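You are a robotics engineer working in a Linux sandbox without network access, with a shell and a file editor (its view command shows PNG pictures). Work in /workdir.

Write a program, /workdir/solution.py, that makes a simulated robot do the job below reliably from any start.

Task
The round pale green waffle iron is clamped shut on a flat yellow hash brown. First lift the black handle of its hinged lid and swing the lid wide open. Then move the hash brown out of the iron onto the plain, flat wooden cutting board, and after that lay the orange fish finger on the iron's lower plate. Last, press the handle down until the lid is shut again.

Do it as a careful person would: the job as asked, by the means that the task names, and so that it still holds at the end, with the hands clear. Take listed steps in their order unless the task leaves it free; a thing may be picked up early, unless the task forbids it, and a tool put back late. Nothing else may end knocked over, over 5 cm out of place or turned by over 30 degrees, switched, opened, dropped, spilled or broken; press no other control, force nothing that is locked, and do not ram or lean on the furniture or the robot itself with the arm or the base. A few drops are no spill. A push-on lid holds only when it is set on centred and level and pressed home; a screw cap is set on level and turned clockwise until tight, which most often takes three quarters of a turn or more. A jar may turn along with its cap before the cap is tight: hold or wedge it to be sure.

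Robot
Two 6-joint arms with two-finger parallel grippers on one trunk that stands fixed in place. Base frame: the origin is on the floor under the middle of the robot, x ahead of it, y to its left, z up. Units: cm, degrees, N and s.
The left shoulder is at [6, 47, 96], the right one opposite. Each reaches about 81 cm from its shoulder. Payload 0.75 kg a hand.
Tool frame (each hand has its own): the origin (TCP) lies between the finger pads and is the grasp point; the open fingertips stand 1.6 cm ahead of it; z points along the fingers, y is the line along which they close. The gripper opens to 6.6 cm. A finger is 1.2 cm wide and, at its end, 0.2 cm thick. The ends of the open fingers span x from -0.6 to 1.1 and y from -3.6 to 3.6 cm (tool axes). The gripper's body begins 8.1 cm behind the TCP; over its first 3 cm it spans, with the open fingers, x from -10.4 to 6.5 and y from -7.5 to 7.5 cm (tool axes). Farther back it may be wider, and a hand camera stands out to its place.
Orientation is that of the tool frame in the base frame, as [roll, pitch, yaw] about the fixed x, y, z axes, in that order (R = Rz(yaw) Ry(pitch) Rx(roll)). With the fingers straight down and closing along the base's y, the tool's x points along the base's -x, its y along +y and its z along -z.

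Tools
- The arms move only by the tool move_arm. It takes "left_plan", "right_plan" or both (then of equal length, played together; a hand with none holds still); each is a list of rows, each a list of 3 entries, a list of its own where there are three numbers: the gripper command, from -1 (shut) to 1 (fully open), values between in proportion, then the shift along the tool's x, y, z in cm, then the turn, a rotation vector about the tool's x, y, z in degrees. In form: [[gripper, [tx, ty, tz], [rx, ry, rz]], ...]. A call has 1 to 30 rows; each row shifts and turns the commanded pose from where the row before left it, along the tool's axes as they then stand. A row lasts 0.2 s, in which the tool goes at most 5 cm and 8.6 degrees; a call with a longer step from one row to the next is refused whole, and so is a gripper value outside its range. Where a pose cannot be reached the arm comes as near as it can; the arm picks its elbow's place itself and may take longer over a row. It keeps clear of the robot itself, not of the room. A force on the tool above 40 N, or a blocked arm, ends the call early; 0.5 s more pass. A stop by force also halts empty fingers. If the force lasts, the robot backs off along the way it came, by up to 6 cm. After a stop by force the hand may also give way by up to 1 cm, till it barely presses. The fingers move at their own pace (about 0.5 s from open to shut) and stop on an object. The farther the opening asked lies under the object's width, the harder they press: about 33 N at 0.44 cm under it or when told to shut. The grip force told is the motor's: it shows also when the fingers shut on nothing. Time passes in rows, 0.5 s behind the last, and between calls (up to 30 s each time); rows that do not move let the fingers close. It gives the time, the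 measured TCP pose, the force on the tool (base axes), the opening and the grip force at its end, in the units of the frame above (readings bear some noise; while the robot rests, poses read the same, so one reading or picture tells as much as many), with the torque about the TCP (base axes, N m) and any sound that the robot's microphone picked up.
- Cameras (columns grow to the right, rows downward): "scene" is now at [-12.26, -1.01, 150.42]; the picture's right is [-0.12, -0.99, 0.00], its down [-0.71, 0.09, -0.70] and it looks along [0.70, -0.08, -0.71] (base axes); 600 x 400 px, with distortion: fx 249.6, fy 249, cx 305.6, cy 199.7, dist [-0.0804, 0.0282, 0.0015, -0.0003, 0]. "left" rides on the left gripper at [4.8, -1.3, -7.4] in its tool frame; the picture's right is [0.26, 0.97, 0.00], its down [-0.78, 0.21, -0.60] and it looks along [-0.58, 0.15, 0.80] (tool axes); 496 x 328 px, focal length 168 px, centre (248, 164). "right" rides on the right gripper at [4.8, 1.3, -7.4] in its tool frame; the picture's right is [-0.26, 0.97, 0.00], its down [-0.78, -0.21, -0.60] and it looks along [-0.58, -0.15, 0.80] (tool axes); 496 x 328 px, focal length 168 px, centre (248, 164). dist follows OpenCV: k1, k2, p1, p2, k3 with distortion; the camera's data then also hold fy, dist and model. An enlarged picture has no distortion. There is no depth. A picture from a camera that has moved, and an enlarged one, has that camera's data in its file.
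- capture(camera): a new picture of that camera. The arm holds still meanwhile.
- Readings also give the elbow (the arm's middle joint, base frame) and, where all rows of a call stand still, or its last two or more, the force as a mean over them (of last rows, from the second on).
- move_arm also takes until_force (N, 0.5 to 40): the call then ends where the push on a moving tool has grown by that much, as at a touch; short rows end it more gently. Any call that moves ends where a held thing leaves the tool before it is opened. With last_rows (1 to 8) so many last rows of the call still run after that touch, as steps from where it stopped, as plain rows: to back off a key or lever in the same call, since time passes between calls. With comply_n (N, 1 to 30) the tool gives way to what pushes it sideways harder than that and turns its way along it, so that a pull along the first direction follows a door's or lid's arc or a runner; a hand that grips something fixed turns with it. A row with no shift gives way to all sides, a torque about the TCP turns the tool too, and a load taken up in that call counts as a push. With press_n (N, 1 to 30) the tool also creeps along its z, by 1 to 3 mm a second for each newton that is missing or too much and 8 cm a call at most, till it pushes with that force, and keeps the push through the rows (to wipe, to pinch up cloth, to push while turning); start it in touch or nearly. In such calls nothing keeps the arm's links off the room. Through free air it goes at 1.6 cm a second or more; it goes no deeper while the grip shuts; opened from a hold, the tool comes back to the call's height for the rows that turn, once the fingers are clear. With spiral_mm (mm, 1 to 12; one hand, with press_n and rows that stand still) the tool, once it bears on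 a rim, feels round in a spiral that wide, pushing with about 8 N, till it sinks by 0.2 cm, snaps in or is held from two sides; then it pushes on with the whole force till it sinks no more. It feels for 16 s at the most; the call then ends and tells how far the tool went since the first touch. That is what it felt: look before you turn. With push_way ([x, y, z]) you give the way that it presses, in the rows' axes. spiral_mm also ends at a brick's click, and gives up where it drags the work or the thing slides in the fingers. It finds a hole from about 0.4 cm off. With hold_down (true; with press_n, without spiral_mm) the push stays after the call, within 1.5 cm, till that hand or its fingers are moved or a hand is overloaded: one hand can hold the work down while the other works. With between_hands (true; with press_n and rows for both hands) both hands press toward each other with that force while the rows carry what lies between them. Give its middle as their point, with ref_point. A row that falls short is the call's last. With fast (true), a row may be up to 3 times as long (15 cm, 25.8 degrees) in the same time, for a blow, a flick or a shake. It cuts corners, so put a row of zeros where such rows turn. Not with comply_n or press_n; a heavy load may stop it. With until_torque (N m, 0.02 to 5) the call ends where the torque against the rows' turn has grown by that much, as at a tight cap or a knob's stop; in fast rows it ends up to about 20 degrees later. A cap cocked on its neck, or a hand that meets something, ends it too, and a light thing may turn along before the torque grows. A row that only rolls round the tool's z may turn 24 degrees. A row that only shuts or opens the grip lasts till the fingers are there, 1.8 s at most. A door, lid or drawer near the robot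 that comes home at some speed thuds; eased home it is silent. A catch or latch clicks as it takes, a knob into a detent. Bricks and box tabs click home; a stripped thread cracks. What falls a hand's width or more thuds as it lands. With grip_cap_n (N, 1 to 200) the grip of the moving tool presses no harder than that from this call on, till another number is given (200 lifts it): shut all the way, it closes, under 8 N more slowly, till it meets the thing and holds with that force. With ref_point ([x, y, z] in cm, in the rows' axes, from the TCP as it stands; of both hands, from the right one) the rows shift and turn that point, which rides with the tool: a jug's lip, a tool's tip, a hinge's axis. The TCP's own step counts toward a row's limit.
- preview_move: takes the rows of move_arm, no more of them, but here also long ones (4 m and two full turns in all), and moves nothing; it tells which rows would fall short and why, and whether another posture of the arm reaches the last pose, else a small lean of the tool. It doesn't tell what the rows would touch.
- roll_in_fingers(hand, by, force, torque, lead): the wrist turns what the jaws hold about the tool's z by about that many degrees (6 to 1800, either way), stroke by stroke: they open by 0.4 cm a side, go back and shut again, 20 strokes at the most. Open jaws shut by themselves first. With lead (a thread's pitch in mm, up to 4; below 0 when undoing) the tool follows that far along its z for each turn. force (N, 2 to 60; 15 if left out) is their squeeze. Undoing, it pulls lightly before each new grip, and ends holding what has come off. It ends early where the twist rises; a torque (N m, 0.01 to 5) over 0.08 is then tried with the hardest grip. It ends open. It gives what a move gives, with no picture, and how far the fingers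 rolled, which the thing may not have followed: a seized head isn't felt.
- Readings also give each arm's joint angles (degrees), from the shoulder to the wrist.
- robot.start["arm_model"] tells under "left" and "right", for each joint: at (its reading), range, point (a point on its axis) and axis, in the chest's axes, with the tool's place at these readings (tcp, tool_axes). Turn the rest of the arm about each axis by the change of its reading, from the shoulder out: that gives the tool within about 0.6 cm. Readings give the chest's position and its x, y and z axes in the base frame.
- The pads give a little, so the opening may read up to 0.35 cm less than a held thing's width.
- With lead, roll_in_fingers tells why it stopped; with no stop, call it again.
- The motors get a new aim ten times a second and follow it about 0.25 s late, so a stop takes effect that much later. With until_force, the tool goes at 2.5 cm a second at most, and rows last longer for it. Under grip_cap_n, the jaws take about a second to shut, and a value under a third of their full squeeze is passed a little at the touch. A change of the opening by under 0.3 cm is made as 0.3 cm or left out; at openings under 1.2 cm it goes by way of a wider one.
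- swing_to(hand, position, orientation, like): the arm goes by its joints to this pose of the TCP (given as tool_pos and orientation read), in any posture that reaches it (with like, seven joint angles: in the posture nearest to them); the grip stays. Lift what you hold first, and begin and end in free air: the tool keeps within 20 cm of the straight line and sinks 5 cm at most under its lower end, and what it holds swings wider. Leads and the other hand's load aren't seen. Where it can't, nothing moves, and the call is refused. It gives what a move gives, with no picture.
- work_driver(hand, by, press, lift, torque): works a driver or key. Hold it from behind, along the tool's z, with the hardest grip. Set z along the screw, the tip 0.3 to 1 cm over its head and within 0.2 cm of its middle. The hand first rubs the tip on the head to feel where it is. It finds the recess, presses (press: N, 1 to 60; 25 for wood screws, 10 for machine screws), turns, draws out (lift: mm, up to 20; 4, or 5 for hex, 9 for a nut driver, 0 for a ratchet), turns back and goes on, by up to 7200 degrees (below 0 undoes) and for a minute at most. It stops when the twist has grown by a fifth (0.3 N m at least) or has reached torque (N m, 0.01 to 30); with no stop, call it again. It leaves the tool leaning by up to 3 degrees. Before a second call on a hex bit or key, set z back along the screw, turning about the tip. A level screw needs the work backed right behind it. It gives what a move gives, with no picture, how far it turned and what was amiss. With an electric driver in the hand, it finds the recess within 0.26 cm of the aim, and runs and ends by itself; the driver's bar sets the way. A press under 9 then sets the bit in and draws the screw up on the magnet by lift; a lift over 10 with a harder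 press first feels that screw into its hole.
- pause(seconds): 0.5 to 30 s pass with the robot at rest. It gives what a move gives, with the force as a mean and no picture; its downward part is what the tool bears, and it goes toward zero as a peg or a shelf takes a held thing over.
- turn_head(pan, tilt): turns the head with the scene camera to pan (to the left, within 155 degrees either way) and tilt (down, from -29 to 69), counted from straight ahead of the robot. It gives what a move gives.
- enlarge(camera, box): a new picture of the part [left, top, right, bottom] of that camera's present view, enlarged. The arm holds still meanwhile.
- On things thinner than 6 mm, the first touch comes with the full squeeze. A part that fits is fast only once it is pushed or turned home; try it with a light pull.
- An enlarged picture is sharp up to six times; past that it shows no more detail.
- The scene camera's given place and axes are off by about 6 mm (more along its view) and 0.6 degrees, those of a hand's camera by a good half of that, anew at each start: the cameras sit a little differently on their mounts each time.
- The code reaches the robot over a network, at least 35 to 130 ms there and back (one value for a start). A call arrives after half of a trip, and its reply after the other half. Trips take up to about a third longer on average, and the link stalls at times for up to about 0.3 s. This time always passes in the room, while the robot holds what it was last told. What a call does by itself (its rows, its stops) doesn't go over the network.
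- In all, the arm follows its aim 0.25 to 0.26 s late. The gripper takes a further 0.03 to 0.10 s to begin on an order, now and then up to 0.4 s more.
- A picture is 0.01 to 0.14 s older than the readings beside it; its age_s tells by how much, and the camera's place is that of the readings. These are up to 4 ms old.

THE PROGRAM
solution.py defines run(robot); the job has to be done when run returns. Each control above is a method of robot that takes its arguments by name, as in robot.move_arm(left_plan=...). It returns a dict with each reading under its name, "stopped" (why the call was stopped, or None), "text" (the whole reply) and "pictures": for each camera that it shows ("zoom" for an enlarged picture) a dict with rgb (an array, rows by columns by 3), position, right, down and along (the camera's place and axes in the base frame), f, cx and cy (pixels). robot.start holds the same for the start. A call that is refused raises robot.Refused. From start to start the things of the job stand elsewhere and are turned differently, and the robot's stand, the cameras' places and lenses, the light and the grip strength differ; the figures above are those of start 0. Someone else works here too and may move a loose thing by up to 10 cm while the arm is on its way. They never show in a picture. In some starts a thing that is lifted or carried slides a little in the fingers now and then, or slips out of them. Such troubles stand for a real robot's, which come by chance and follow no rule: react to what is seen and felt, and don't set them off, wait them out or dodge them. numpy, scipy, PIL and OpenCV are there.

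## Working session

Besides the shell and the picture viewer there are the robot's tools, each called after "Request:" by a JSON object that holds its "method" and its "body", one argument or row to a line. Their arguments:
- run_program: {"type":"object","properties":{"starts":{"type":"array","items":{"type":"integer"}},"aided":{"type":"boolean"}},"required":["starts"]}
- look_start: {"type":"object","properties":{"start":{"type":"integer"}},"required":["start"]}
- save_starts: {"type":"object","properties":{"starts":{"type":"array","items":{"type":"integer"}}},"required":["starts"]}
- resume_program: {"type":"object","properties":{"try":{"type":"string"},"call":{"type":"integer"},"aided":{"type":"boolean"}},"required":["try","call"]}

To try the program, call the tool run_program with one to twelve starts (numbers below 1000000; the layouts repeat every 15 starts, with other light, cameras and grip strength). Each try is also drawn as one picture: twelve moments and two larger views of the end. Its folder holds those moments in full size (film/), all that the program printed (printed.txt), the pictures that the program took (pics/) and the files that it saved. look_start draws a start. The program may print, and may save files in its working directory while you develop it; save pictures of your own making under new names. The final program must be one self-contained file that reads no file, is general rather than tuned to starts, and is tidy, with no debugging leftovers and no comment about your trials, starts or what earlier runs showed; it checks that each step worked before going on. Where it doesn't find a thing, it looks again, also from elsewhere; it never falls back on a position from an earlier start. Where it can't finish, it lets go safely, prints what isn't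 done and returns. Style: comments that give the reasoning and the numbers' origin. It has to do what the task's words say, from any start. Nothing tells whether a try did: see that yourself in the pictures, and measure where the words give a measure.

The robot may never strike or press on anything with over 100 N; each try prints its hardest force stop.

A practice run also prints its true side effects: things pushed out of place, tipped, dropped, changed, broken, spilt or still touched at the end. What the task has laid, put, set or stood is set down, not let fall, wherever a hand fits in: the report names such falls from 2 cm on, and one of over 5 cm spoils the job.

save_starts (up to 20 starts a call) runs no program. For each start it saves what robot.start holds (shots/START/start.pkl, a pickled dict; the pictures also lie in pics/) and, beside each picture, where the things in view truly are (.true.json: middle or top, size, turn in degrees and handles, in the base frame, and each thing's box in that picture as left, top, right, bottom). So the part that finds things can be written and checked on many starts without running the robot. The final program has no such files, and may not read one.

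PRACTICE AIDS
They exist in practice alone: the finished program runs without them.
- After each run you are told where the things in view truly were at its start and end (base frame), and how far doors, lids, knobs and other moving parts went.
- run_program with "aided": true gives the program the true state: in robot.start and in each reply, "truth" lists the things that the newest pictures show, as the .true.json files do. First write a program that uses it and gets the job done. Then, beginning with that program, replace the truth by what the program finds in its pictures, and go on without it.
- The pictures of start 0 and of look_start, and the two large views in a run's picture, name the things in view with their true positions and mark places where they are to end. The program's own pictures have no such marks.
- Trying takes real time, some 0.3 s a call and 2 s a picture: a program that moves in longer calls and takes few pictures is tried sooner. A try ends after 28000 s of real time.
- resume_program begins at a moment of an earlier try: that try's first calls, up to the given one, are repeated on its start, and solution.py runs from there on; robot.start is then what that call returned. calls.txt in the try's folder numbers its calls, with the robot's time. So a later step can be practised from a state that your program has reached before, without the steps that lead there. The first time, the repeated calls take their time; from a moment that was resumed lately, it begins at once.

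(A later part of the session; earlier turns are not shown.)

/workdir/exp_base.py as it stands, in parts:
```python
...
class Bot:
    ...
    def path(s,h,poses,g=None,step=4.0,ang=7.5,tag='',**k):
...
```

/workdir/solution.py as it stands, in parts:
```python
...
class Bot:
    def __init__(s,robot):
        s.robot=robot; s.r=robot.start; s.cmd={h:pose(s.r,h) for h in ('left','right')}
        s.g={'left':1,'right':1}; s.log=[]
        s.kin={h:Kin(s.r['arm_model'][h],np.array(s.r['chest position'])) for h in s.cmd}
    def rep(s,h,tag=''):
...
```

```bash
cd /workdir; mkdir -p src; cat > src/10_geom.py <<'EOF'
import cv2
import numpy as np

UP = np.array([0.0, 0.0, 1.0])
FINGERS_DOWN = np.diag([-1.0, 1.0, -1.0])


# ---------------------------------------------------------------- geometry

def turn(vector):
    """Rotation matrix of a rotation vector in degrees."""
    return cv2.Rodrigues(np.radians(np.asarray(vector, float)))[0]


def turn_vector(matrix):
    return np.degrees(cv2.Rodrigues(matrix)[0][:, 0])


def attitude(heading, lean):
    """Tool axes with the fingers leant from straight down toward a heading; they close level."""
    return turn([0, 0, heading]) @ turn([0, -lean, 0]) @ FINGERS_DOWN


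def heading_of(vector):
    return np.degrees(np.arctan2(vector[1], vector[0]))


def wrap(angle, period=360.0):
    return (angle + period / 2) % period - period / 2


class Pose:
    """A place p and axes R (as columns)."""

    def __init__(self, p, R):
        self.p, self.R = np.array(p, float), R

    def __matmul__(self, other):
        return Pose(self.at(other.p), self.R @ other.R)

    def at(self, points):
        return np.asarray(points, float) @ self.R.T + self.p

    def inverse(self):
        return Pose(-self.R.T @ self.p, self.R.T)

    def shifted(self, shift):
        return Pose(self.p + shift, self.R)

    def backed(self, distance):
        return self.shifted(-distance * self.R[:, 2])

    def toward(self, other, cm, degrees):
        """Evenly spaced poses up to the other one, no further apart than given."""
        shift, spin = other.p - self.p, turn_vector(self.R.T @ other.R)
        n = int(max(np.linalg.norm(shift) / cm, np.linalg.norm(spin) / degrees)) + 1
        return [Pose(self.p + shift * k / n, self.R @ turn(spin * k / n)) for k in range(1, n + 1)]

    @property
    def yaw(self):
        return heading_of(self.R[:, 0])


def level(place, yaw):
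    return Pose(place, turn([0, 0, yaw]))


def rounded_box(low, high, radius):
    """Points whose convex hull is a box with rounded edges."""
    ball = [[np.cos(a) * np.cos(e), np.sin(a) * np.cos(e), np.sin(e)]
            for a in np.radians(range(0, 360, 45)) for e in np.radians([-45, 0, 45])]
    ball = radius * np.array(ball + [UP, -UP])
    ends = np.array([low, high], float) + [[radius], [-radius]]
    return np.vstack([ball + [x, y, z] for x in ends[:, 0] for y in ends[:, 1] for z in ends[:, 2]])


def lathe(profile):
    """Points on level circles, one for each (radius, height)."""
    a = np.radians(np.arange(0, 360, 5))
    return np.vstack([np.column_stack([r * np.cos(a), r * np.sin(a), np.full(len(a), z)])
                      for r, z in profile])


def finger_hulls(opening, margin):
    """Both fingers with their holders in the tool frame, grown by a margin."""
    cuts = ((1.6 + margin, -0.3, 0.7, 0.2), (-3.4, -2.0, 1.9, 3.2), (-5.0, -2.0, 1.9, 3.2))
    return [np.array([[x, side * (opening / 2 + y), z] for z, x0, x1, thick in cuts
                      for x in (x0 - margin, x1 + margin) for y in (-margin, thick + margin)])
            for side in (1, -1)]


EOF
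cat > src/30_vision.py <<'EOF'
# ---------------------------------------------------------------- pictures

class View:
    """A pinhole picture, its camera's pose, and maps that are high on each colour sought."""

    def __init__(self, picture):
        self.f, self.centre = picture["f"], np.array([picture["cx"], picture["cy"]])
        self.camera = Pose(picture["position"],
                           np.column_stack([picture[k] for k in ("right", "down", "along")]))
        self.rgb = picture["rgb"]
        if "dist" in picture:
            lens = np.array([[self.f, 0, self.centre[0]], [0, self.f, self.centre[1]], [0, 0, 1]])
            self.rgb = cv2.undistort(self.rgb, lens, np.array(picture["dist"], float))
        r, g, b = cv2.split(cv2.GaussianBlur(self.rgb.astype(np.float32), (0, 0), 0.7))
        total = r + g + b + 40          # the 40 keeps the grain of dark pixels from passing as colour
        self.maps = {"black": -(r + g + b) / 765,
                     "green": np.clip(8 * (g - r) / total, -0.3, 0.3),
                     "yellow": 2 * (r - b) / total}
        self.hidden = np.zeros(r.shape, np.uint8)

    def project(self, points, camera=None):
        camera = camera or self.camera
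        local = (np.atleast_2d(points) - camera.p) @ camera.R
        return self.centre + self.f * local[:, :2] / np.maximum(local[:, 2:], 0.5)

    def rays(self, pixels):
        flat = (np.atleast_2d(pixels) - self.centre) / self.f
        return np.column_stack([flat, np.ones(len(flat))]) @ self.camera.R.T

    def on_level(self, pixels, z):
        rays = self.rays(pixels)
        return self.camera.p + rays * (z - self.camera.p[2]) / np.minimum(rays[:, 2:], -1e-3)

    def silhouette(self, points, camera=None, grow=0):
        mask = np.zeros_like(self.hidden)
        hull = cv2.convexHull(np.rint(self.project(points, camera)).astype(np.int32))
        cv2.fillConvexPoly(mask, hull, 1)
        if grow:
            cv2.polylines(mask, [hull], True, 1, 2 * grow + 1)
        return mask

    def outline(self, points, camera):
        """Points of a convex body, three pixels apart on its outline, with outward normals."""
        pixels = self.project(points, camera)
        a = cv2.convexHull(pixels.astype(np.float32), returnPoints=False)[:, 0]
        b = np.roll(a, -1)
        sides = pixels[b] - pixels[a]
        lengths = np.linalg.norm(sides, axis=1) + 1e-9
        run = np.r_[0, np.cumsum(lengths)]
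        stations = np.arange(0, run[-1], max(3.0, run[-1] / 400))
        k = np.searchsorted(run, stations, "right") - 1
        share = ((stations - run[k]) / lengths[k])[:, None]
        normals = sides[k, ::-1] * [1, -1] / lengths[k, None]
        return points[a[k]] * (1 - share) + points[b[k]] * share, normals

    def edges(self, colour, pixels, normals, reach):
        """Along each normal, the pixel where the colour ends, and whether it clearly does."""
        offsets = np.arange(-reach - 3, reach + 4, dtype=np.float32)
        lines = (pixels[:, None] + normals[:, None] * offsets[:, None]).astype(np.float32)
        profile = cv2.remap(self.maps[colour], lines[..., 0], lines[..., 1], cv2.INTER_LINEAR,
                            borderMode=cv2.BORDER_REPLICATE)
        drop = cv2.filter2D(profile, -1, np.array([[1, 2, 0, -2, -1]], np.float32) / 3)
        nearness = np.exp(-0.5 * (offsets / reach) ** 2) * (np.abs(offsets) <= reach)
        k, rows = np.argmax(drop * nearness, axis=1).clip(1, len(offsets) - 2), np.arange(len(pixels))
        before, peak, after = (drop[rows, k + d] for d in (-1, 0, 1))
        fine = np.clip(0.5 * (before - after) / np.minimum(before - 2 * peak + after, -1e-6), -1, 1)
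        return pixels + normals * (offsets[k] + fine)[:, None], peak > 0.06

    def clear_at(self, pixels, covered):
        column, row = np.rint(pixels).astype(int).T
        rows, columns = covered.shape
        inside = (column > 2) & (column < columns - 3) & (row > 2) & (row < rows - 3)
        return inside & (covered[row.clip(0, rows - 1), column.clip(0, columns - 1)] == 0)


def fit(view, parts, camera_of, doubt, reaches=(12, 8, 6, 4, 3, 3), start=None, counts=None):
    """Lays the outlines of convex parts, given as (colour, points), on the picture's edges.

    camera_of(x) is the camera's pose in the parts' frame for the unknowns x; doubt is how far each
    of them is expected from zero. Black parts hide what lies in their outline; counts picks the
    outline points to use. Returns x and the share of the visible outline that lies on an edge.
    """
    doubt = np.array(doubt, float)
    x = np.zeros(len(doubt)) if start is None else np.array(start, float)
    agreeing = 0.0
    for reach in reaches:
        camera = camera_of(x)
        covers = [view.silhouette(points, camera, 2) * (colour == "black") for colour, points in parts]
        found, visible = [], 0
        for i, (colour, points) in enumerate(parts):
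            rim, normals = view.outline(points, camera)
            pixels = view.project(rim, camera)
            use = view.clear_at(pixels, view.hidden + sum(covers) - covers[i])
            if counts:
                use &= counts(rim)
            edges, sharp = view.edges(colour, pixels, normals, reach)
            visible += use.sum()
            found.append([each[use & sharp] for each in (rim, normals, edges)])
        rim, normals, edges = (np.vstack(each) for each in zip(*found))
        if len(rim) < 12:
            return x, 0.0

        def misses(x):
            return ((view.project(rim, camera_of(x)) - edges) * normals).sum(axis=1)

        for _ in range(4):              # Gauss-Newton steps; stray edges get little weight
            miss = misses(x)
            slopes = np.array([misses(x + 1e-3 * e) - miss for e in np.eye(len(x))]) / 1e-3
            weighted = slopes / (1 + (4 * miss / reach) ** 2)
            x = x - np.linalg.solve(weighted @ slopes.T + np.diag(doubt ** -2),
                                    weighted @ miss + x / doubt ** 2)
        agreeing = (np.abs(misses(x)) < 1.3).sum() / visible
    return x, agreeing


def nudged(pose, x):
    """The pose shifted by x[:3] and turned in place by x[3:]."""
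    return Pose(pose.p + x[:3], turn(x[3:]) @ pose.R)


def best_shift(view, parts, camera, reach):
    """The shift in pixels that lays the parts' silhouettes best on their colours."""
    blacks = sum(view.silhouette(points, camera) for colour, points in parts if colour == "black")
    score = 0
    for colour, points in parts:
        inside = view.silhouette(points, camera)
        border = view.silhouette(points, camera, 4) - inside
        if colour != "black":
            inside, border = inside * (blacks == 0), border * (blacks == 0)
        inside = inside - cv2.erode(inside, np.ones((9, 9)))
        inside, border = inside * (view.hidden == 0), border * (view.hidden == 0)
        if inside.any() and border.any():
            stencil = (inside / inside.sum() - border / border.sum()).astype(np.float32)
            padded = cv2.copyMakeBorder(view.maps[colour], *[reach] * 4, cv2.BORDER_REPLICATE)
            score = score + cv2.matchTemplate(padded, stencil, cv2.TM_CCORR)
    if np.isscalar(score):
        return np.zeros(2)
    return np.array(cv2.minMaxLoc(score)[3], float) - reach


EOF
cat > src/50_arm.py <<'EOF'
# ---------------------------------------------------------------- one arm

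class Unfinished(Exception):
    """A step that cannot be done; the text says which."""


class Arm:
    """Moves one hand to poses in the room, allowing for joint friction and for misread poses."""

    def __init__(self, robot, side):
        self.robot, self.side, self.reply = robot, side, robot.start
        model, chest = robot.start["arm_model"][side], np.array(robot.start["chest position"])
        self.zero, self.limits = np.array(model["at"]), np.array(model["range"])
        self.points, self.axes = np.array(model["point"]) + chest, np.array(model["axis"])
        self.tool = Pose(model["tcp"] + chest, turn(turn_vector(np.array(model["tool_axes"]).T)))
        self.shoulder = self.points[1]
        self.command = self.home = self.read()
        self.grip = 1.0
        self.way = np.zeros(7)          # the way each joint last turned: +1 or -1
        self.bias = np.zeros(7)         # what the joints rest off their command beyond lag()
        self.error = Pose(np.zeros(3), np.eye(3))    # true pose against the reading
        self.mount = self.home.inverse() @ View(robot.start["pictures"][side]).camera

    def reading(self, name):
        return self.reply[f"{self.side}_{name}"]

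    def read(self):
        roll, pitch, yaw = self.reading("orientation")
        return Pose(self.reading("tool_pos"), turn([0, 0, yaw]) @ turn([0, pitch, 0]) @ turn([roll, 0, 0]))

    @property
    def pose(self):
        read = self.read()
        return Pose(read.p + self.error.p, self.error.R @ read.R)

    def as_read(self, pose):
        return Pose(pose.p - self.error.p, self.error.R.T @ pose.R)

    def correct(self, true):
        read = self.read()
        self.error = Pose(true.p - read.p, true.R @ read.R.T)

    def forward(self, joints):
        """The tool's pose at these joint angles, and its change per degree of each."""
        link, axes, points = Pose(np.zeros(3), np.eye(3)), [], []
        for point, axis, angle in zip(self.points, self.axes, joints - self.zero):
            axes.append(link.R @ axis)
            points.append(link.at(point))
            R = turn(axis * angle)
            link = link @ Pose(point - R @ point, R)
        tool = link @ self.tool
        return tool, np.hstack([np.radians(np.cross(axes, tool.p - points)), axes]).T

    def joints_for(self, pose, near=None):
        """Joint angles for a pose as read, or None where this posture does not reach it."""
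        joints = np.array(self.reading("joint angles") if near is None else near, float)
        for _ in range(40):
            tool, slopes = self.forward(joints)
            miss = np.r_[pose.p - tool.p, turn_vector(pose.R @ tool.R.T)]
            if np.abs(miss).max() < 0.005:
                return joints
            step = np.linalg.solve(slopes.T @ slopes + 1e-5 * np.eye(7), slopes.T @ miss)
            joints = np.clip(joints + step / max(1, np.abs(step).max() / 15), *self.limits.T)
        return None

    def lag(self, pose, way):
        """Degrees that the joints rest off their command; the shoulder's grows with the reach."""
        shoulder = 0.02 * np.linalg.norm((pose.p - self.shoulder)[:2])
        return (np.array([0, shoulder, 0, 0.1, 0, 0.3, 0])
                - way * np.array([0.17, 0.92 * shoulder, 0, 0.5, 0.2, 0.2, 0.17]))

    def send(self, commands, **options):
        """Plays command poses as rows; False if the robot stopped before their end."""
        rows = []
        for target in commands:
            for step in self.command.toward(target, 4.9, 8.4):      # a row's limits
                row = self.command.inverse() @ step
                rows.append([self.grip, row.p.tolist(), turn_vector(row.R).tolist()])
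                self.command = step
        for first in range(0, len(rows), 30):
            self.reply = self.robot.move_arm(**{f"{self.side}_plan": rows[first:first + 30]}, **options)
            if self.reply["stopped"] or "out of reach" in self.reply["text"]:
                self.command = self.read()
                return False
        return True

    def move(self, *poses, pace=2.5, free=True):
        """Goes through the poses, pace cm a row. Free moves touch nothing, so they teach the bias."""
        last = self.read()
        joints = before = self.joints_for(last)
        commands = []
        for target in map(self.as_read, poses):
            for last in last.toward(target, pace, 2.4 * pace):
                ahead = self.joints_for(last, joints)
                if ahead is None:
                    raise Unfinished(f"the {self.side} arm does not reach {np.round(target.p)}")
                self.way = np.where(np.abs(ahead - joints) > 0.08, np.sign(ahead - joints), self.way)
                joints = ahead
                commands.append(self.forward(joints - self.lag(last, self.way) - self.bias)[0])
        done = self.send(commands)
        if done and free:
            self.bias += self.joints_for(self.read()) - joints
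        return done

    def settle(self, pose, within=0.15, pace=1.0):
        for _ in range(5):
            if np.linalg.norm(self.pose.p - pose.p) < within:
                break
            self.move(pose, pace=pace)

    def set_opening(self, cm, force=200):
        self.grip = float(np.clip(2 * cm / FULL_OPENING - 1, -1, 1))
        self.send([self.command] * 3, grip_cap_n=force)
        return self.reading("grip_width")

    def look(self):
        view = View(self.robot.capture(camera=self.side)["pictures"][self.side])
        view.camera = self.pose @ self.mount
        for finger in finger_hulls(self.reading("grip_width"), 0.3):
            view.hidden |= view.silhouette(finger, self.mount)
        return view

    def calibrate_camera(self, view):
        """Finds the camera's true place on the hand from the open fingertips in its picture."""
        parts = [("black", FINGERTIP * [1, side, 1]) for side in (1, -1)]
        x, agreeing = fit(view, parts, lambda x: nudged(self.mount, x), [0.25] * 6,
                          (18, 14, 10, 7, 5, 3, 3), counts=lambda rim: rim[:, 2] > -1.45)
        if agreeing > 0.7:
            self.mount = nudged(self.mount, x)
        return agreeing > 0.7

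    def sight(self, parts, doubt=(1, 1, 1, 3, 3, 3), reach=30):
        """Corrects the hand's pose by a look at parts whose places in the room are known."""
        view, pose = self.look(), self.pose
        middle = np.vstack([points for _, points in parts]).mean(axis=0)
        pixel = view.project(middle)
        expected, seen = view.rays(np.vstack([pixel, pixel + best_shift(view, parts, view.camera, reach)]))
        start = np.r_[(expected - seen) * ((middle - view.camera.p) @ view.camera.R[:, 2]), 0, 0, 0]
        x, agreeing = fit(view, parts, lambda x: nudged(pose, x) @ self.mount, doubt, start=start)
        DBG(view, parts, nudged(pose, x) @ self.mount, f"sight {self.side} {np.round(x, 2)} {agreeing:.2f}")
        if agreeing > 0.6:
            self.correct(nudged(pose, x))
        return agreeing > 0.6


EOF
cat > src/20_sizes.py <<'EOF'
# ---------------------------------------------------------------- sizes of the things

FULL_OPENING = 6.6
# The last 3 cm of an open finger in the tool frame, measured in the hand cameras' pictures.
FINGERTIP = np.array([[x, y, 1.61] for x in (-0.28, 0.70) for y in (3.30, 3.45)]
                     + [[x, y, -1.5] for x in (-1.31, 1.38) for y in (3.56, 4.64)])

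# The iron's frame: origin on the counter under its middle, x from the handle to the hinge.
SHUT_BODY = lathe([(7.0, 0.35), (7.0, 8.5), (4.9, 9.96)])
HANDLE = rounded_box([-10.1, -1.75, 7.65], [-6.9, 1.75, 8.75], 0.33)
PANEL = rounded_box([-8.2, -2.92, 0.46], [-6.9, 2.92, 4.55], 0.27)
SHUT_IRON = [("green", SHUT_BODY), ("black", HANDLE), ("black", PANEL)]
HINGE = np.array([7.8, 0.0, 7.4])


def placed(parts, pose):
    return [(colour, pose.at(points)) for colour, points in parts]


EOF
cat > src/dbg.py <<'EOF'
import pickle
np.set_printoptions(precision=2, suppress=True, linewidth=200)
_N=[0]
def DBG(view, parts, camera, text):
    _N[0]+=1
    im=view.rgb[:,:,::-1].copy()
    for k,b in parts: cv2.polylines(im,[cv2.convexHull((view.project(b,camera)*16).astype(np.int32))],True,(0,0,255),1,cv2.LINE_AA,4)
    cv2.imwrite(f'dbg{_N[0]:02d}.png',im); print(f'  dbg{_N[0]:02d}',text)
def TRUTH(r,name,key='centre'):
    return next((t for t in r.get('truth',[]) if t['name']==name and key in t),None)
def STATE(r):
    l,i=TRUTH(r,'waffle iron lid'),TRUTH(r,'waffle iron'); out=''
    if l: out+=f" lid {l['now']} H{l['handles'][0]}"
    if i: out+=f" iron {i['centre']} {i['yaw']} t{i['tilt']}"
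    for n in ('hash brown','fish finger'):
        t=TRUTH(r,n)
        if t and VERB>1: out+=f" {n[0]} {t['centre']} {t.get('yaw')} t{t.get('tilt')}"
    return out
VERB=1
_send=Arm.send
def send(self,commands,**o):
    d=_send(self,commands,**o); r=self.reply
    extra=[l for l in r['text'].split('\n') if any(w in l for w in ('reach','sound','click','thud','hear'))]
    print(f"{r['t']:.1f} {self.side[0]} p{self.pose.p} c-r{self.command.p-self.read().p} F{self.reading('wrist_force')} w{self.reading('grip_width')}/{self.reading('grip_force')} q4 {self.reading('joint angles')[3]} q6 {self.reading('joint angles')[5]}{STATE(r)}",r['stopped'] or '',*extra)
    return d
Arm.send=send
EOF
cat > t1.py <<'EOF'
def run(robot):
    lid=TRUTH(robot.start,'waffle iron lid'); iron=level(np.array(lid['pivot'])-HINGE,0)
    arms={s:Arm(robot,s) for s in ('left','right')}
    for s,a in arms.items(): print(a.calibrate_camera(View(robot.start['pictures'][s])),a.mount.p)
    side='left' if iron.p[1]>0 else 'right'; a=arms[side]; sg=-1 if side=='left' else 1
    def hold(ang):
        return iron@Pose(HINGE+turn([0,ang,0])@(np.array([-9.1,0,8.3])-HINGE),attitude(sg*27*max(ang,0)/100,55+25*ang/100))
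    G=hold(0); parts=placed(SHUT_IRON,iron)
    a.move(G.backed(8).shifted(2*UP)); a.sight(parts)
    a.move(G.backed(3.5),pace=1.5); a.sight(parts); a.settle(G.backed(3.5))
    a.move(G,pace=0.8); a.sight(parts); a.settle(G); a.sight(parts); print('err',a.error.p,turn_vector(a.error.R))
    a.set_opening(0,25)
    robot.capture(camera=side)
    last=0
    for ang in [3,6,9,12,15,20,25,30,40,50,60,70,80,90,95,100,103]:
        a.move(*[hold(x) for x in np.linspace(last,ang,4)[1:]],pace=1,free=False); last=ang
        t=TRUTH(a.reply,'waffle iron')
        if t['centre'][2]>95.2:
            print('IRON LIFTS'); a.move(G,pace=0.7,free=False); a.set_opening(6.6); a.move(G.backed(5)); return
        if ang in (30,60,100): robot.capture(camera=side)
    a.set_opening(6.6); a.move(a.pose.backed(6)); robot.capture(camera=side)
    a.move(Pose([35,-sg*30,115],attitude(sg*30,30)))
    c=View(robot.start['pictures']['scene'])
    for X,hw in ((iron.at([0,0,10]),75),(iron.at([0,0,5]),50)):
        u,v=c.project(X)[0]; z=robot.enlarge(camera='scene',box=[int(u-hw),int(v-hw*2/3),int(u+hw),int(v+hw*2/3)])
    for t in z['truth']:
        if 'hash' in t['name'] or 'lid' in t['name']: print(t)
EOF
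cat src/10_geom.py src/20_sizes.py src/30_vision.py src/50_arm.py src/dbg.py t1.py > solution.py
```

```text
(no output)
```

Request:
{"method": "run_program", "body": {
  "starts": [0,9],
  "aided": true
}}

```text
start 0: the program ran to its end; ended at 25 s after 22 calls; force stops 0; side effects: none; picture: runs/006_start0/film.png
truly, at the start (base frame, cm): waffle iron lid middle [46.8, 2.0, 99.5], turned to -0.0 degrees (shut 0.0, open 100.0); small wooden board top [44.0, 23.0, 92.2], turned 0.0 degrees; fish finger middle [44.1, -13.3, 91.8], turned 79.0 degrees; small wooden board middle [44.0, 23.0, 91.6], turned 0.0 degrees; juice glass middle [63.0, 59.0, 95.3], turned -90.0 degrees
truly, at the end (base frame, cm): waffle iron lid middle [46.8, 2.0, 99.5], turned to -0.0 degrees (shut 0.0, open 100.0); small wooden board top [44.0, 23.0, 92.2], turned 0.0 degrees; fish finger middle [44.1, -13.3, 91.8], turned 79.0 degrees; waffle iron switch middle [38.5, 3.5, 93.6], turned to -11.0 degrees (shut -11.0, open 11.0); waffle iron middle [47.1, 2.0, 94.6], turned -90.0 degrees; waffle iron cord middle [55.1, -2.1, 94.4]; small wooden board middle [44.0, 23.0, 91.6], turned 0.0 degrees; baking unit top drawer middle [49.5, 11.8, 77.1], slid to 0.0 (shut 0.0, open 37.0); waffle iron plug middle [65.2, -5.0, 92.5], turned -89.0 degrees; walnut middle [65.0, 16.0, 92.9], turned 0.0 degrees; walnut middle [62.8, 20.5, 92.9], turned -120.0 degrees; oak nut tray middle [65.0, 19.0, 92.5], turned -90.0 degrees; walnut middle [67.2, 20.5, 92.9], turned 120.0 degrees
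truly, parts that move: waffle iron lid turns from 0 (shut) to 100 (open) degrees: -0 at the start, -0 to 0.1 on the way, -0 at the end; baking unit top drawer slides from 0 (shut) to 370 (open) mm: 0 at the start, 0 to 0 on the way, 0 at the end; waffle iron switch turns from -11 (shut) to 11 (open) degrees: -11 at the start, -11 to -11 on the way, -11 at the end
9.58] c-r[ 0.12 -0.16  0.39] F[-6.2, 14.7, -0.8] w6.6/0.0 q4 79.6 q6 64.1 lid -0.0 H[38.2, 2.0, 99.2] iron [47.0, 2.0, 94.6] -90.0 t0 
  dbg03 sight left [ 0.08  0.03 -0.07 -0.32  0.33 -0.17] 0.95
8.5 l p[37.82  2.04 99.11] c-r[-0.17  0.09 -0.01] F[1.9, -0.9, 3.9] w6.6/0.0 q4 80.2 q6 64.3 lid -0.0 H[38.2, 2.0, 99.2] iron [47.0, 2.0, 94.6] -90.0 t0 
9.2 l p[37.79  1.93 99.21] c-r[-0.02 -0.16  0.57] F[-3.6, 15.0, -1.9] w6.6/0.0 q4 79.9 q6 64.3 lid -0.0 H[38.2, 2.0, 99.2] iron [47.0, 2.0, 94.6] -90.0 t0 
10.0 l p[37.87  1.87 99.5 ] c-r[ 0.08 -0.04  0.48] F[-4.1, 15.8, -1.7] w6.6/0.1 q4 79.4 q6 64.7 lid -0.0 H[38.2, 2.0, 99.2] iron [47.0, 2.0, 94.6] -90.0 t0 
10.8 l p[37.86  2.1  99.16] c-r[0.   0.2  0.03] F[0.9, -1.2, 3.7] w6.6/0.1 q4 79.8 q6 64.9 lid -0.0 H[38.2, 2.0, 99.2] iron [47.0, 2.0, 94.6] -90.0 t0 
11.6 l p[37.93  1.83 99.63] c-r[0.01 0.08 2.2 ] F[-0.3, -2.2, -5.9] w6.6/0.0 q4 79.0 q6 64.8 lid -0.0 H[38.2, 2.0, 99.2] iron [47.0, 2.0, 94.6] -90.0 t0 
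  dbg04 sight left [ 0.01  0.02 -0.05  0.11 -0.02  0.06] 0.96
err [ 0.28  0.72 -0.49] [-0.04  1.19  1.21]
13.9 l p[38.    1.83 99.61] c-r[-0.05  0.09  2.16] F[1.6, -1.4, -0.1] w3.58/23.5 q4 79.0 q6 64.7 lid 0.0 H[38.2, 1.8, 99.2] iron [47.0, 1.9, 94.6] -89.0 t0 
15.1 l p[37.9  2.  99.6] c-r[-0.03  0.4   2.16] F[5.1, -15.9, 0.3] w3.58/24.2 q4 80.5 q6 63.7 lid 0.0 H[38.1, 2.0, 99.2] iron [46.9, 2.0, 94.6] -90.0 t0 
16.3 l p[37.92  2.01 99.64] c-r[0.15 0.13 3.62] F[1.7, -7.1, -7.6] w3.58/23.9 q4 80.5 q6 63.6 lid 0.1 H[38.2, 2.0, 99.2] iron [47.0, 2.0, 94.6] -90.0 t0 
17.7 l p[38.05  2.09 99.82] c-r[0.17 0.08 4.32] F[2.0, -10.2, -14.4] w3.58/24.2 q4 80.5 q6 63.5 lid 0.1 H[38.3, 2.1, 99.4] iron [47.0, 2.0, 94.7] -91.0 t1 
19.2 l p[ 38.35   2.13 100.33] c-r[0.06 0.07 4.68] F[0.8, -3.8, -16.6] w3.56/22.9 q4 80.4 q6 63.1 lid 0.1 H[38.6, 2.1, 100.0] iron [47.2, 2.0, 94.9] -92.0 t3 
20.8 l p[ 38.83   2.28 101.17] c-r[0.09 0.15 4.71] F[-0.4, -3.8, -16.1] w3.58/22.6 q4 80.4 q6 62.6 lid 0.1 H[39.1, 2.3, 100.8] iron [47.4, 2.1, 95.3] -93.0 t6 
IRON LIFTS
22.4 l p[38.04  2.06 99.6 ] c-r[-0.13 -0.02 -0.11] F[-2.1, 14.2, 0.8] w3.58/23.8 q4 80.1 q6 64.0 lid -0.0 H[38.3, 2.1, 99.2] iron [47.1, 2.0, 94.6] -90.0 t0 
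24.1 l p[38.04  2.06 99.61] c-r[-0.13 -0.02 -0.12] F[0.6, 0.2, 0.7] w6.58/0.1 q4 80.1 q6 64.1 lid -0.0 H[38.3, 2.1, 99.2] iron [47.1, 2.0, 94.6] -90.0 t0 
25.1 l p[ 34.02   2.11 101.89] c-r[-0.27  0.2   2.18] F[2.2, -5.1, -5.1] w6.58/0.0 q4 80.6 q6 69.6 lid -0.0 H[38.3, 2.1, 99.2] iron [47.1, 2.0, 94.6] -90.0 t0

start 9: the program ran to its end; ended at 29 s after 25 calls; force stops 0; side effects: none; picture: runs/006_start9/film.png
truly, at the start (base frame, cm): waffle iron lid middle [51.8, -3.0, 99.5], turned to -0.0 degrees (shut 0.0, open 100.0); small wooden board top [49.0, 18.0, 92.2], turned 0.0 degrees; fish finger middle [45.2, -18.5, 91.8], turned 50.0 degrees; small wooden board middle [49.0, 18.0, 91.6], turned 0.0 degrees; juice glass middle [68.0, 54.0, 95.3], turned -90.0 degrees
truly, at the end (base frame, cm): waffle iron lid middle [51.6, -2.9, 99.5], turned to -0.0 degrees (shut 0.0, open 100.0); small wooden board top [49.0, 18.0, 92.2], turned 0.0 degrees; fish finger middle [45.2, -18.5, 91.8], turned 50.0 degrees; waffle iron switch middle [43.3, -1.6, 93.6], turned to -11.0 degrees (shut -11.0, open 11.0); waffle iron middle [51.8, -2.9, 94.6], turned -90.0 degrees; waffle iron cord middle [59.9, -6.9, 94.3]; small wooden board middle [49.0, 18.0, 91.6], turned 0.0 degrees; baking unit top drawer middle [54.5, 6.8, 77.1], slid to 0.0 (shut 0.0, open 37.0); waffle iron plug middle [70.2, -10.0, 92.5], turned -89.0 degrees; walnut middle [70.0, 11.0, 92.9], turned 0.0 degrees; walnut middle [67.8, 15.5, 92.9], turned -120.0 degrees; oak nut tray middle [70.0, 14.0, 92.5], turned -90.0 degrees; walnut middle [72.2, 15.5, 92.9], turned 120.0 degrees; juice glass middle [68.0, 54.0, 95.3], turned -90.0 degrees
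truly, parts that move: waffle iron lid turns from 0 (shut) to 100 (open) degrees: -0 at the start, -0 to 0.1 on the way, -0 at the end; waffle iron switch turns from -11 (shut) to 11 (open) degrees: -11 at the start, -11 to -11 on the way, -11 at the end; baking unit top drawer slides from 0 (shut) to 370 (open) mm: 0 at the start, 0 to 0 on the way, 0 at the end
 99.06] c-r[-0.23 -0.04 -0.21] F[1.4, 1.5, 4.3] w6.6/0.1 q4 77.3 q6 60.5 lid -0.0 H[43.2, -3.0, 99.2] iron [52.0, -3.0, 94.6] -90.0 t0 
11.5 r p[42.78 -2.92 99.13] c-r[-0.04  0.17  0.48] F[-6.5, -16.7, -1.6] w6.6/0.0 q4 76.8 q6 60.8 lid -0.0 H[43.2, -3.0, 99.2] iron [52.0, -3.0, 94.6] -90.0 t0 
12.3 r p[42.92 -3.13 99.1 ] c-r[ 0.06 -0.39  2.23] F[8.7, 19.2, -2.9] w6.6/0.2 q4 77.1 q6 60.8 lid -0.0 H[43.2, -3.0, 99.2] iron [52.0, -3.0, 94.6] -90.0 t0 
13.1 r p[42.97 -3.03 99.46] c-r[0.04 0.05 2.61] F[-0.8, 0.9, -7.4] w6.6/0.1 q4 76.8 q6 60.6 lid -0.0 H[43.2, -3.0, 99.2] iron [52.0, -3.0, 94.6] -90.0 t0 
13.9 r p[43.05 -2.86 99.62] c-r[-0.02 -0.04  0.2 ] F[-8.3, -16.8, -2.3] w6.6/0.0 q4 76.1 q6 60.7 lid -0.0 H[43.2, -3.0, 99.2] iron [52.0, -3.0, 94.6] -90.0 t0 
  dbg04 sight right [ 0.03 -0.01 -0.03 -0.02  0.22 -0.05] 0.95
err [ 0.24 -0.91 -0.79] [ 2.94  3.54 -2.89]
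16.3 r p[43.24 -2.85 99.62] c-r[-0.18 -0.06  0.17] F[-5.1, -14.1, 0.5] w3.57/23.7 q4 75.5 q6 61.1 lid -0.0 H[43.2, -2.8, 99.2] iron [52.0, -2.9, 94.6] -91.0 t0 
17.6 r p[43.07 -3.   99.61] c-r[-0.55 -0.18  2.31] F[10.6, 16.1, -3.2] w3.58/24.3 q4 77.3 q6 60.0 lid 0.0 H[43.1, -3.0, 99.2] iron [51.9, -2.9, 94.6] -90.0 t0 
18.9 r p[43.1  -2.99 99.63] c-r[-0.36  0.06  3.82] F[8.6, 20.5, -6.0] w3.58/24.0 q4 77.3 q6 59.9 lid 0.1 H[43.1, -3.0, 99.2] iron [51.9, -2.9, 94.6] -90.0 t0 
20.3 r p[43.22 -3.05 99.82] c-r[-0.34  0.08  4.51] F[4.3, 9.2, -14.4] w3.58/23.8 q4 77.3 q6 59.5 lid 0.1 H[43.3, -3.0, 99.4] iron [52.0, -2.9, 94.7] -89.0 t1 
21.9 r p[ 43.43  -3.05 100.16] c-r[-0.09 -0.17  5.04] F[6.0, 15.8, -15.1] w3.58/23.9 q4 77.4 q6 58.9 lid 0.1 H[43.5, -3.0, 99.8] iron [52.1, -2.9, 94.9] -89.0 t2 
23.5 r p[ 43.85  -3.16 100.73] c-r[-0.28 -0.09  5.34] F[7.4, 17.4, -13.6] w3.57/23.1 q4 77.4 q6 58.1 lid 0.1 H[43.9, -3.2, 100.4] iron [52.3, -3.0, 95.1] -88.0 t5 
25.3 r p[ 44.41  -3.06 101.22] c-r[-0.36 -0.25  6.26] F[14.3, 34.0, -13.8] w3.57/23.3 q4 77.5 q6 56.6 lid 0.1 H[44.5, -3.0, 100.9] iron [52.8, -2.8, 95.4] -86.0 t7 
IRON LIFTS
26.9 r p[43.01 -3.02 99.66] c-r[-0.4   0.19 -0.17] F[-2.4, -14.7, 0.2] w3.58/24.0 q4 77.3 q6 60.2 lid -0.0 H[43.0, -3.0, 99.2] iron [51.8, -2.9, 94.6] -89.0 t0 
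28.4 r p[42.73 -2.97 99.32] c-r[-0.12  0.14  0.17] F[-2.8, -7.7, 0.5] w6.58/0.0 q4 77.3 q6 60.5 lid -0.0 H[43.0, -3.0, 99.2] iron [51.8, -2.9, 94.6] -90.0 t0 
29.4 r p[ 38.76  -2.98 101.58] c-r[-0.43 -0.43  2.03] F[7.2, 17.7, -0.9] w6.58/0.1 q4 79.3 q6 65.4 lid -0.0 H[43.0, -3.0, 99.2] iron [51.8, -2.9, 94.6] -90.0 t0
```

```bash
cd /workdir; cat src/10_geom.py src/20_sizes.py src/30_vision.py src/50_arm.py > core.py; cat > geo.py <<'EOF'
from core import *
import pickle, itertools
from scipy.spatial import cKDTree
np.set_printoptions(precision=2,suppress=True,linewidth=200)
class R_: pass
rb=R_(); rb.start=pickle.load(open('shots/0/start.pkl','rb'))
arms={s:Arm(rb,s) for s in ('left','right')}
def grid(x,y,z,d=0.8):
    return np.array(list(itertools.product(*[np.linspace(a,b,max(2,int((b-a)/d)+2)) for a,b in (x,y,z)])))
def hand(w,side):
    P=[]
    for z in np.arange(1.6,-8.2,-0.6):
        t=np.interp(z,[-8.1,-3.4,1.6],[3.6,3.2,0.2]); x0=np.interp(z,[-3.4,1.6],[-2,-0.3]); x1=np.interp(z,[-3.4,1.6],[1.9,0.7])
        for s in (1,-1): P+=[[x,s*(w/2+y),z] for x in np.linspace(x0,x1,4) for y in np.linspace(0,t,4)]
    cy=-1.3 if side=='left' else 1.3
    body=np.vstack([grid((-2.8,2.8),(-7.5,7.5),(-11.5,-8.1),1.3),grid((-10.4,-2),(-2.3,2.3),(-13,-8.1),1.3),grid((2,6.5),(cy-1.3,cy+1.3),(-10,-6.5),1.3),grid((-3,3),(-3.5,3.5),(-17,-11),1.5),grid((-4.5,4.5),(-4.5,4.5),(-24,-17),2)])
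    return np.array(P),body
def solve(a,pose):
    q=np.array(a.zero); last=a.home
    for p in a.home.toward(pose,12,25):
        q=a.joints_for(p,q)
        if q is None: return None
    return q
EOF
python3 - <<'EOF'
import sys; sys.path.insert(0,'/workdir')
from geo import *
T=[];D=[]
for st in (0,3,5,8):
    for e in pickle.load(open(f'runs/005_start{st}/log.pkl','rb')):
        h=e['h']; r=e['r']; q=np.array(r[h+'_joint angles']); J=arms[h].forward(q)[1]
        T.append(J[:3].T@r[h+'_wrist_force']*180/np.pi/100+J[3:].T@r[h+'_ft_torque']); D.append(e['qc']-q)
T=np.array(T);D=np.array(D)
for j in (0,1,3,4,5,6): print(j+1,'Nm/deg',np.polyfit(D[:,j],T[:,j],1),'corr',np.corrcoef(D[:,j],T[:,j])[0,1].round(2),'tau range',np.percentile(T[:,j],[5,95]))
iron=level([47,2,91],0)
def hold(ang,al,tilt): return iron@Pose(HINGE+turn([0,ang,0])@(np.array([-9.1,0,8.3])-HINGE),attitude(al,tilt))
fl,bl=hand(3.6,'left'); fr,br=hand(0,'right'); res=[]
for al,tl in itertools.product((0,-12),(35,55,75)):
    trees=[cKDTree(hold(a,al,tl).at(np.vstack([fl,bl]))) for a in (0,10,20)]+[cKDTree(hold(0,al,tl).backed(3).at(np.vstack(hand(5.5,'left'))))]
    for az,t,roll in itertools.product((50,65,80,95),(45,55,65,75),(0,30,-30,60,-60,90,-90,120,-120)):
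        R=attitude(az,t)@turn([0,0,roll]); P=iron@Pose(np.array([-7.6,-2.2,4.55])-R@[0.2,0,1.6],R)
        f,b=P.at(fr),P.at(br); loc=iron.inverse().at(np.vstack([f[16*2*2:],b]))
        wall=np.min(np.maximum(np.hypot(loc[:,0],loc[:,1])-7,loc[:,2]-10)); floor=loc[:,2].min()
        db=min(tr.query(b)[0].min() for tr in trees); df=min(tr.query(f)[0].min() for tr in trees)
        if wall>0.2 and floor>2.5: res.append((min(db,df+1),db,df,al,tl,az,t,roll,wall,floor,P))
res.sort(key=lambda r:-r[0])
for r in res[:26]: print(np.array(r[:-1]),solve(arms['right'],r[-1]))
EOF
```

```text
1 Nm/deg [-1.44 -0.11] corr -0.35 tau range [-1.01  1.38]
2 Nm/deg [-1.13 -0.6 ] corr -0.5 tau range [-2.64  4.15]
4 Nm/deg [-5.6   0.47] corr -0.82 tau range [-5.5   5.52]
5 Nm/deg [-0.09  0.06] corr -0.16 tau range [-0.38  0.32]
6 Nm/deg [ 0.47 -0.  ] corr 0.08 tau range [-4.08  3.56]
7 Nm/deg [-0.01  0.  ] corr -0.07 tau range [-0.09  0.1 ]
[  1.92   2.41   0.92 -12.    55.    80.    65.    30.     0.34   3.03] [ 42.52  20.77   0.   103.98  96.39  33.7  -85.7 ]
[  1.92   3.16   0.92 -12.    75.    80.    65.    30.     0.34   3.03] [ 42.52  20.77   0.   103.98  96.39  33.7  -85.7 ]
[  1.67   1.67   0.94 -12.    35.    80.    65.    30.     0.34   3.03] [ 42.52  20.77   0.   103.98  96.39  33.7  -85.7 ]
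[  1.5    1.6    0.5  -12.    75.    80.    55.    30.     0.24   4.3 ] [ 44.09  20.06   0.    97.89  67.75  31.27 -57.05]
[   1.49    1.49    0.78  -12.     75.     80.     55.   -120.      0.59    3.56] [ 44.28  19.77   0.    98.89  68.95  30.79 151.69]
[  1.49   1.49   0.77 -12.    75.    80.    55.    60.     0.49   3.73] [ 43.97  20.13   0.    97.91  67.94  31.35 -27.32]
[  1.38   1.38   0.54 -12.    55.    80.    55.    30.     0.24   4.3 ] [ 44.09  20.06   0.    97.89  67.75  31.27 -57.05]
[  1.31   1.31   0.56 -12.    75.    80.    55.    90.     0.33   3.97] [43.89 20.16  0.   98.07 68.25 31.36  2.28]
[ 1.29  1.29  0.78  0.   75.   80.   65.   30.    0.34  3.03] [ 42.52  20.77   0.   103.98  96.39  33.7  -85.7 ]
[  1.26   1.26   0.9  -12.    55.    80.    55.    60.     0.49   3.73] [ 43.97  20.13   0.    97.91  67.94  31.35 -27.32]
[  1.14   1.14   0.53 -12.    75.    80.    55.   -90.     0.44   3.97] None
[   1.07    1.07    0.9   -12.     55.     80.     55.   -120.      0.59    3.56] [ 44.28  19.77   0.    98.89  68.95  30.79 151.69]
[  1.06   1.06   0.63 -12.    55.    80.    55.    90.     0.33   3.97] [43.89 20.16  0.   98.07 68.25 31.36  2.28]
[  0.99   0.99   0.51 -12.    55.    80.    55.   -90.     0.44   3.97] None
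[ 0.99  0.99  0.86  0.   55.   80.   65.   30.    0.34  3.03] [ 42.52  20.77   0.   103.98  96.39  33.7  -85.7 ]
[  0.72   0.72   0.64 -12.    75.    65.    65.    30.     0.75   3.03] [  49.06   17.24    0.    109.73  126.69   18.1  -105.03]
[ 0.68  0.68  0.87  0.   35.   80.   65.   30.    0.34  3.03] [ 42.52  20.77   0.   103.98  96.39  33.7  -85.7 ]
[   0.64    0.64    0.27    0.     75.     80.     55.   -120.      0.59    3.56] [ 44.28  19.77   0.    98.89  68.95  30.79 151.69]
[  0.63   0.63   0.47 -12.    35.    80.    55.    90.     0.33   3.97] [43.89 20.16  0.   98.07 68.25 31.36  2.28]
[  0.62   0.62   0.67 -12.    55.    65.    65.    30.     0.75   3.03] [  49.06   17.24    0.    109.73  126.69   18.1  -105.03]
[  0.59   0.59   0.44 -12.    35.    80.    55.   -90.     0.44   3.97] None
[ 0.58  0.58  0.33  0.   75.   80.   55.   60.    0.49  3.73] [ 43.97  20.13   0.    97.91  67.94  31.35 -27.32]
[ 0.57  0.57  0.4   0.   75.   80.   55.   30.    0.24  4.3 ] [ 44.09  20.06   0.    97.89  67.75  31.27 -57.05]
[ 0.57  0.57  0.33  0.   75.   80.   55.   90.    0.33  3.97] [43.89 20.16  0.   98.07 68.25 31.36  2.28]
[  0.55   0.55   0.55 -12.    35.    65.    65.    30.     0.75   3.03] [  49.06   17.24    0.    109.73  126.69   18.1  -105.03]
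[  0.5    0.5    0.91 -12.    35.    80.    55.    60.     0.49   3.73] [ 43.97  20.13   0.    97.91  67.94  31.35 -27.32]
```

```bash
cd /workdir; python3 - <<'EOF'
s=open('src/50_arm.py').read()
old=s[s.index("        last = self.read()\n        joints = before"):s.index("    def set_opening")]
new='''        last = self.read()
        joints = farthest = self.joints_for(last)
        commands = []
        for target in map(self.as_read, poses):
            for last in last.toward(target, pace, 2.4 * pace):
                joints = self.joints_for(last, joints)
                if joints is None:
                    raise Unfinished(f"the {self.side} arm does not reach {np.round(target.p)}")
                # A joint turns back only for 0.15 degrees or more: the swing through its dead
                # band would add more error than a smaller step removes.
                step = joints - farthest
                moves = (step * self.way > 0) | (np.abs(step) > 0.15)
                self.way = np.where(moves, np.sign(step), self.way)
                farthest = np.where(moves, joints, farthest)
                commands.append(self.forward(farthest - self.lag(last, self.way) - self.bias)[0])
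        done = self.send(commands)
        if done and free:
            self.bias += self.joints_for(self.read(), joints) - farthest
        return done

    def settle(self, pose, within=0.25):
        for _ in range(3):
            if np.linalg.norm(self.pose.p - pose.p) > within:
                self.move(pose, pace=1.0)

'''
s=s.replace(old,new).replace("0.92 * shoulder, 0, 0.5,","0.88 * shoulder, 0, 0.45,")
open('src/50_arm.py','w').write(s)
EOF
cat src/10_geom.py src/20_sizes.py src/30_vision.py src/50_arm.py > core.py; python3 - <<'EOF'
import sys; sys.path.insert(0,'/workdir')
from geo import *
def hold(iron,sg,ang):
    lid=turn([0,ang,0]); s=np.clip(ang/100,0,1)
    z=attitude(sg*(60-8*s),70+18*s)[:,2]; n=lid[:,2]
    y=n-z*(n@z); y*=-sg/np.linalg.norm(y)
    return iron@Pose(HINGE+lid@(np.array([-8.8,-sg*1.2,8.2])-HINGE),np.column_stack([np.cross(y,z),y,z]))
for p,side in (([47,2,91],'left'),([47,7,91],'left'),([52,-3,91],'right'),([52,-3,91],'left'),([47,2,91],'right')):
    iron=level(p,0); sg=-1 if side=='left' else 1; print(p,side,hold(iron,sg,0).R[:,0])
    for ang in (0,25,50,75,100): print('  ',ang,solve(arms[side],hold(iron,sg,ang)))
    o='left' if side=='right' else 'right'; R=attitude(-sg*58,55)
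    print('  holder',solve(arms[o],iron@Pose(np.array([-7.6,sg*2.2,4.55])-R@[0.7,0,1.6],R)))
EOF
```

```text
[47, 2, 91] left [0.87 0.5  0.  ]
   0 None
   25 None
   50 [  44.77    8.97    0.     98.98  121.06   12.86 -172.22]
   75 [  39.54   16.45    0.     85.41  109.21   15.21 -133.94]
   100 [  34.93   27.95    0.     70.46  109.6    18.15 -100.11]
  holder [ 53.    16.21   0.   103.01  34.6    7.2  -37.31]
[47, 7, 91] left [0.87 0.5  0.  ]
   0 None
   25 None
   50 [  39.07    3.04    0.    106.81  115.98   18.5  -168.87]
   75 [  34.09   10.86    0.     93.47  109.67   21.04 -135.72]
   100 [  29.86   22.43    0.     79.37  112.29   24.03 -103.94]
  holder [56.88 23.05  0.   92.15  5.3   9.89 -5.91]
[52, -3, 91] right [ 0.87 -0.5   0.  ]
   0 None
   25 None
   50 [  39.04   14.52    0.     91.13  103.58   17.09 -155.86]
   75 [  34.73   23.17    0.     75.11   93.88   19.15 -118.79]
   100 [ 30.94  36.66   0.    55.61  90.18  21.04 -79.92]
  holder [ 48.59  22.75   0.    92.6   37.74  12.64 -42.54]
[52, -3, 91] left [0.87 0.5  0.  ]
   0 None
   25 [ 48.37  19.21   0.    92.06 -59.27 -10.77 -12.81]
   50 [  44.8    22.09    0.     79.64   92.57   10.96 -143.13]
   75 [ 40.31  31.25   0.    61.87  75.44  14.05 -99.  ]
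   100 [ 36.2   47.65   0.    35.63  61.47  18.05 -49.76]
  holder [ 42.9   15.61   0.   103.91  62.63  13.88 -70.78]
[47, 2, 91] right [ 0.87 -0.5   0.  ]
   0 None
   25 None
   50 [ 48.65  14.27   0.    91.53 -57.08  -8.56   7.02]
   75 [  43.39   21.67    0.     77.46  103.07   10.8  -126.92]
   100 [ 38.61  33.46   0.    61.18 100.47  13.61 -90.19]
  holder [ 49.27  11.12   0.   110.6   63.12   8.01 -67.98]
```

```bash
cd /workdir; python3 - <<'EOF'
import sys; sys.path.insert(0,'/workdir')
from geo import *
def hold(iron,sg,ang,a0=78,a1=55):
    lid=turn([0,ang,0]); s=np.clip(ang/100,0,1)
    z=attitude(sg*(a0+(a1-a0)*s*s),70+18*s)[:,2]; n=lid[:,2]
    y=n-z*(n@z); y*=sg/np.linalg.norm(y)
    return iron@Pose(HINGE+lid@(np.array([-8.8,-sg*1.2,8.2])-HINGE),np.column_stack([np.cross(y,z),y,z]))
for p,side in (([47,2,91],'left'),([47,7,91],'left'),([52,-3,91],'right'),([52,-3,91],'left')):
    iron=level(p,0); sg=-1 if side=='left' else 1; print(p,side,hold(iron,sg,0).R[:,0])
    for ang in (0,25,50,75,98): print('  ',ang,solve(arms[side],hold(iron,sg,ang)))
iron=level([47,2,91],0); sg=-1
fl,bl=hand(1.8,'left'); fr,br=hand(0,'right'); res=[]
trees=[cKDTree(np.vstack([hold(iron,sg,a).at(np.vstack([fl,bl])),(iron@Pose(HINGE-turn([0,a,0])@HINGE,turn([0,a,0]))).at(np.vstack([HANDLE,lathe([(7,7.4),(7,8.5),(5,10)])]))])) for a in (0,8,16,24)]+[cKDTree(hold(iron,sg,0).backed(b).at(np.vstack(hand(4,'left')))) for b in (0,3)]
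for az,t,roll in itertools.product((25,35,45,60,70,80),(35,45,55,62),(0,45,-45,90,-90)):
    R=attitude(az,t)@turn([0,0,roll]); P=iron@Pose(np.array([-7.65,-2.3,4.55])-R@[0.7*np.cos(np.radians(roll)),0,1.6],R)
    f,b=P.at(fr),P.at(br); loc=iron.inverse().at(np.vstack([f,b]))
    wall=np.min(np.maximum(np.hypot(loc[:,0],loc[:,1])-7,loc[:,2]-10)); floor=loc[:,2].min()
    db=min(tr.query(b)[0].min() for tr in trees); df=min(tr.query(f)[0].min() for tr in trees)
    q=solve(arms['right'],P)
    if wall>0.1 and floor>2.5 and q is not None and q[5]>17: res.append((min(db,df+1.5),db,df,az,t,roll,wall,floor,q))
res.sort(key=lambda r:-r[0])
for r in res[:16]: print(np.array(r[:-1]),r[-1])
EOF
```

```text
[47, 2, 91] left [-0.98 -0.21  0.  ]
   0 [ 41.95  15.13   0.   110.23 106.18  35.21 -33.58]
   25 [ 40.24  11.19   0.   104.05  98.9   35.34   2.54]
   50 [37.47 12.89  0.   93.51 94.61 34.21 34.06]
   75 [34.95 19.27  0.   81.2  95.23 30.05 61.08]
   98 [ 33.81  27.85   0.    70.19 103.41  22.72  82.59]
[47, 7, 91] left [-0.98 -0.21  0.  ]
   0 [ 35.83  10.29   0.   117.58 103.98  40.6  -35.42]
   25 [ 34.12   6.07   0.   111.14  97.67  41.06   0.66]
   50 [ 31.55   7.81   0.   100.59  94.85  40.01  31.54]
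   75 [29.4  14.17  0.   88.79 97.03 35.72 57.6 ]
   98 [ 28.68  22.49   0.    78.84 106.45  28.47  78.27]
[52, -3, 91] right [-0.98  0.21  0.  ]
   0 [ 36.28  20.24   0.   102.1   97.81  39.18 -27.05]
   25 [34.82 16.98  0.   95.51 92.51 39.99  7.83]
   50 [32.57 19.46  0.   83.77 88.86 38.85 39.64]
   75 [30.62 26.85  0.   69.25 87.47 34.23 69.51]
   98 [29.9  36.79  0.   54.97 88.31 25.99 98.76]
[52, -3, 91] left [-0.98 -0.21  0.  ]
   0 [ 42.42  26.4    0.    91.82  96.23  33.41 -21.26]
   25 [40.98 23.54  0.   85.21 89.91 34.15 13.8 ]
   50 [38.57 26.41  0.   72.74 83.95 33.22 47.15]
   75 [36.31 34.77  0.   55.88 77.91 29.27 81.12]
   98 [ 35.22  47.63   0.    35.22  66.11  22.7  122.79]
[  2.92   4.64   1.42  70.    62.   -45.     0.76   2.98] [  47.62   17.25    0.    107.    101.96   20.05 -158.69]
[ 2.89  4.31  1.39 70.   62.   45.    0.31  2.98] [ 46.66  17.69   0.   106.3  100.22  20.83 -67.43]
[ 2.67  3.53  1.17 70.   55.   45.    0.28  4.32] [ 47.45  17.59   0.   101.49  66.85  20.   -34.  ]
[ 2.67  3.29  1.17 80.   62.   45.    0.23  2.98] [ 42.69  20.38   0.   101.96  87.66  32.4  -61.99]
[  2.66   3.7    1.16  70.    55.   -45.     0.75   4.21] [  48.38   17.15    0.    102.19   67.04   19.08 -123.71]
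[  2.55   3.59   1.05  35.    62.   -45.     0.82   2.98] [ 63.94  18.62   0.   104.83 -94.47  25.4   64.47]
[  2.49   3.53   0.99  80.    62.   -45.     0.62   2.98] [  43.49   19.7     0.    103.08   88.81   31.65 -152.81]
[ 2.41  4.15  0.91 70.   55.   90.    0.68  3.97] [ 47.78  17.34   0.   102.53  68.85  19.44   9.07]
[ 2.4   2.59  0.9  80.   55.   45.    0.19  4.32] [ 43.84  20.14   0.    97.45  67.25  31.61 -41.59]
[ 2.39  5.02  0.89 35.   62.   45.    0.55  2.98] [ 63.04  18.08   0.   105.68 -95.84  24.62 155.41]
[  2.28   4.15   0.78  70.    55.   -90.     0.37   3.97] [  47.82   17.32    0.    102.57   68.86   19.31 -170.92]
[  2.26   3.23   0.76  60.    45.   -45.     0.8    4.35] [ 53.01  17.73   0.    95.25  12.73  22.77 -61.76]
[ 2.25  2.55  0.75 70.   45.   45.    0.25  4.35] [48.69 19.15  0.   93.04 32.32 28.75  0.52]
[ 2.25  2.86  0.75 60.   45.   45.    0.3   4.35] [52.05 17.9   0.   94.99 14.5  23.09 25.93]
[ 2.24  4.97  0.74 70.   62.    0.    0.52  3.23] [  47.23   17.38    0.    106.08   99.36   20.24 -111.17]
[  2.23   2.53   0.73  70.    45.   -45.     0.63   4.35] [ 49.59  18.7    0.    93.75  31.51  28.05 -88.2 ]
```

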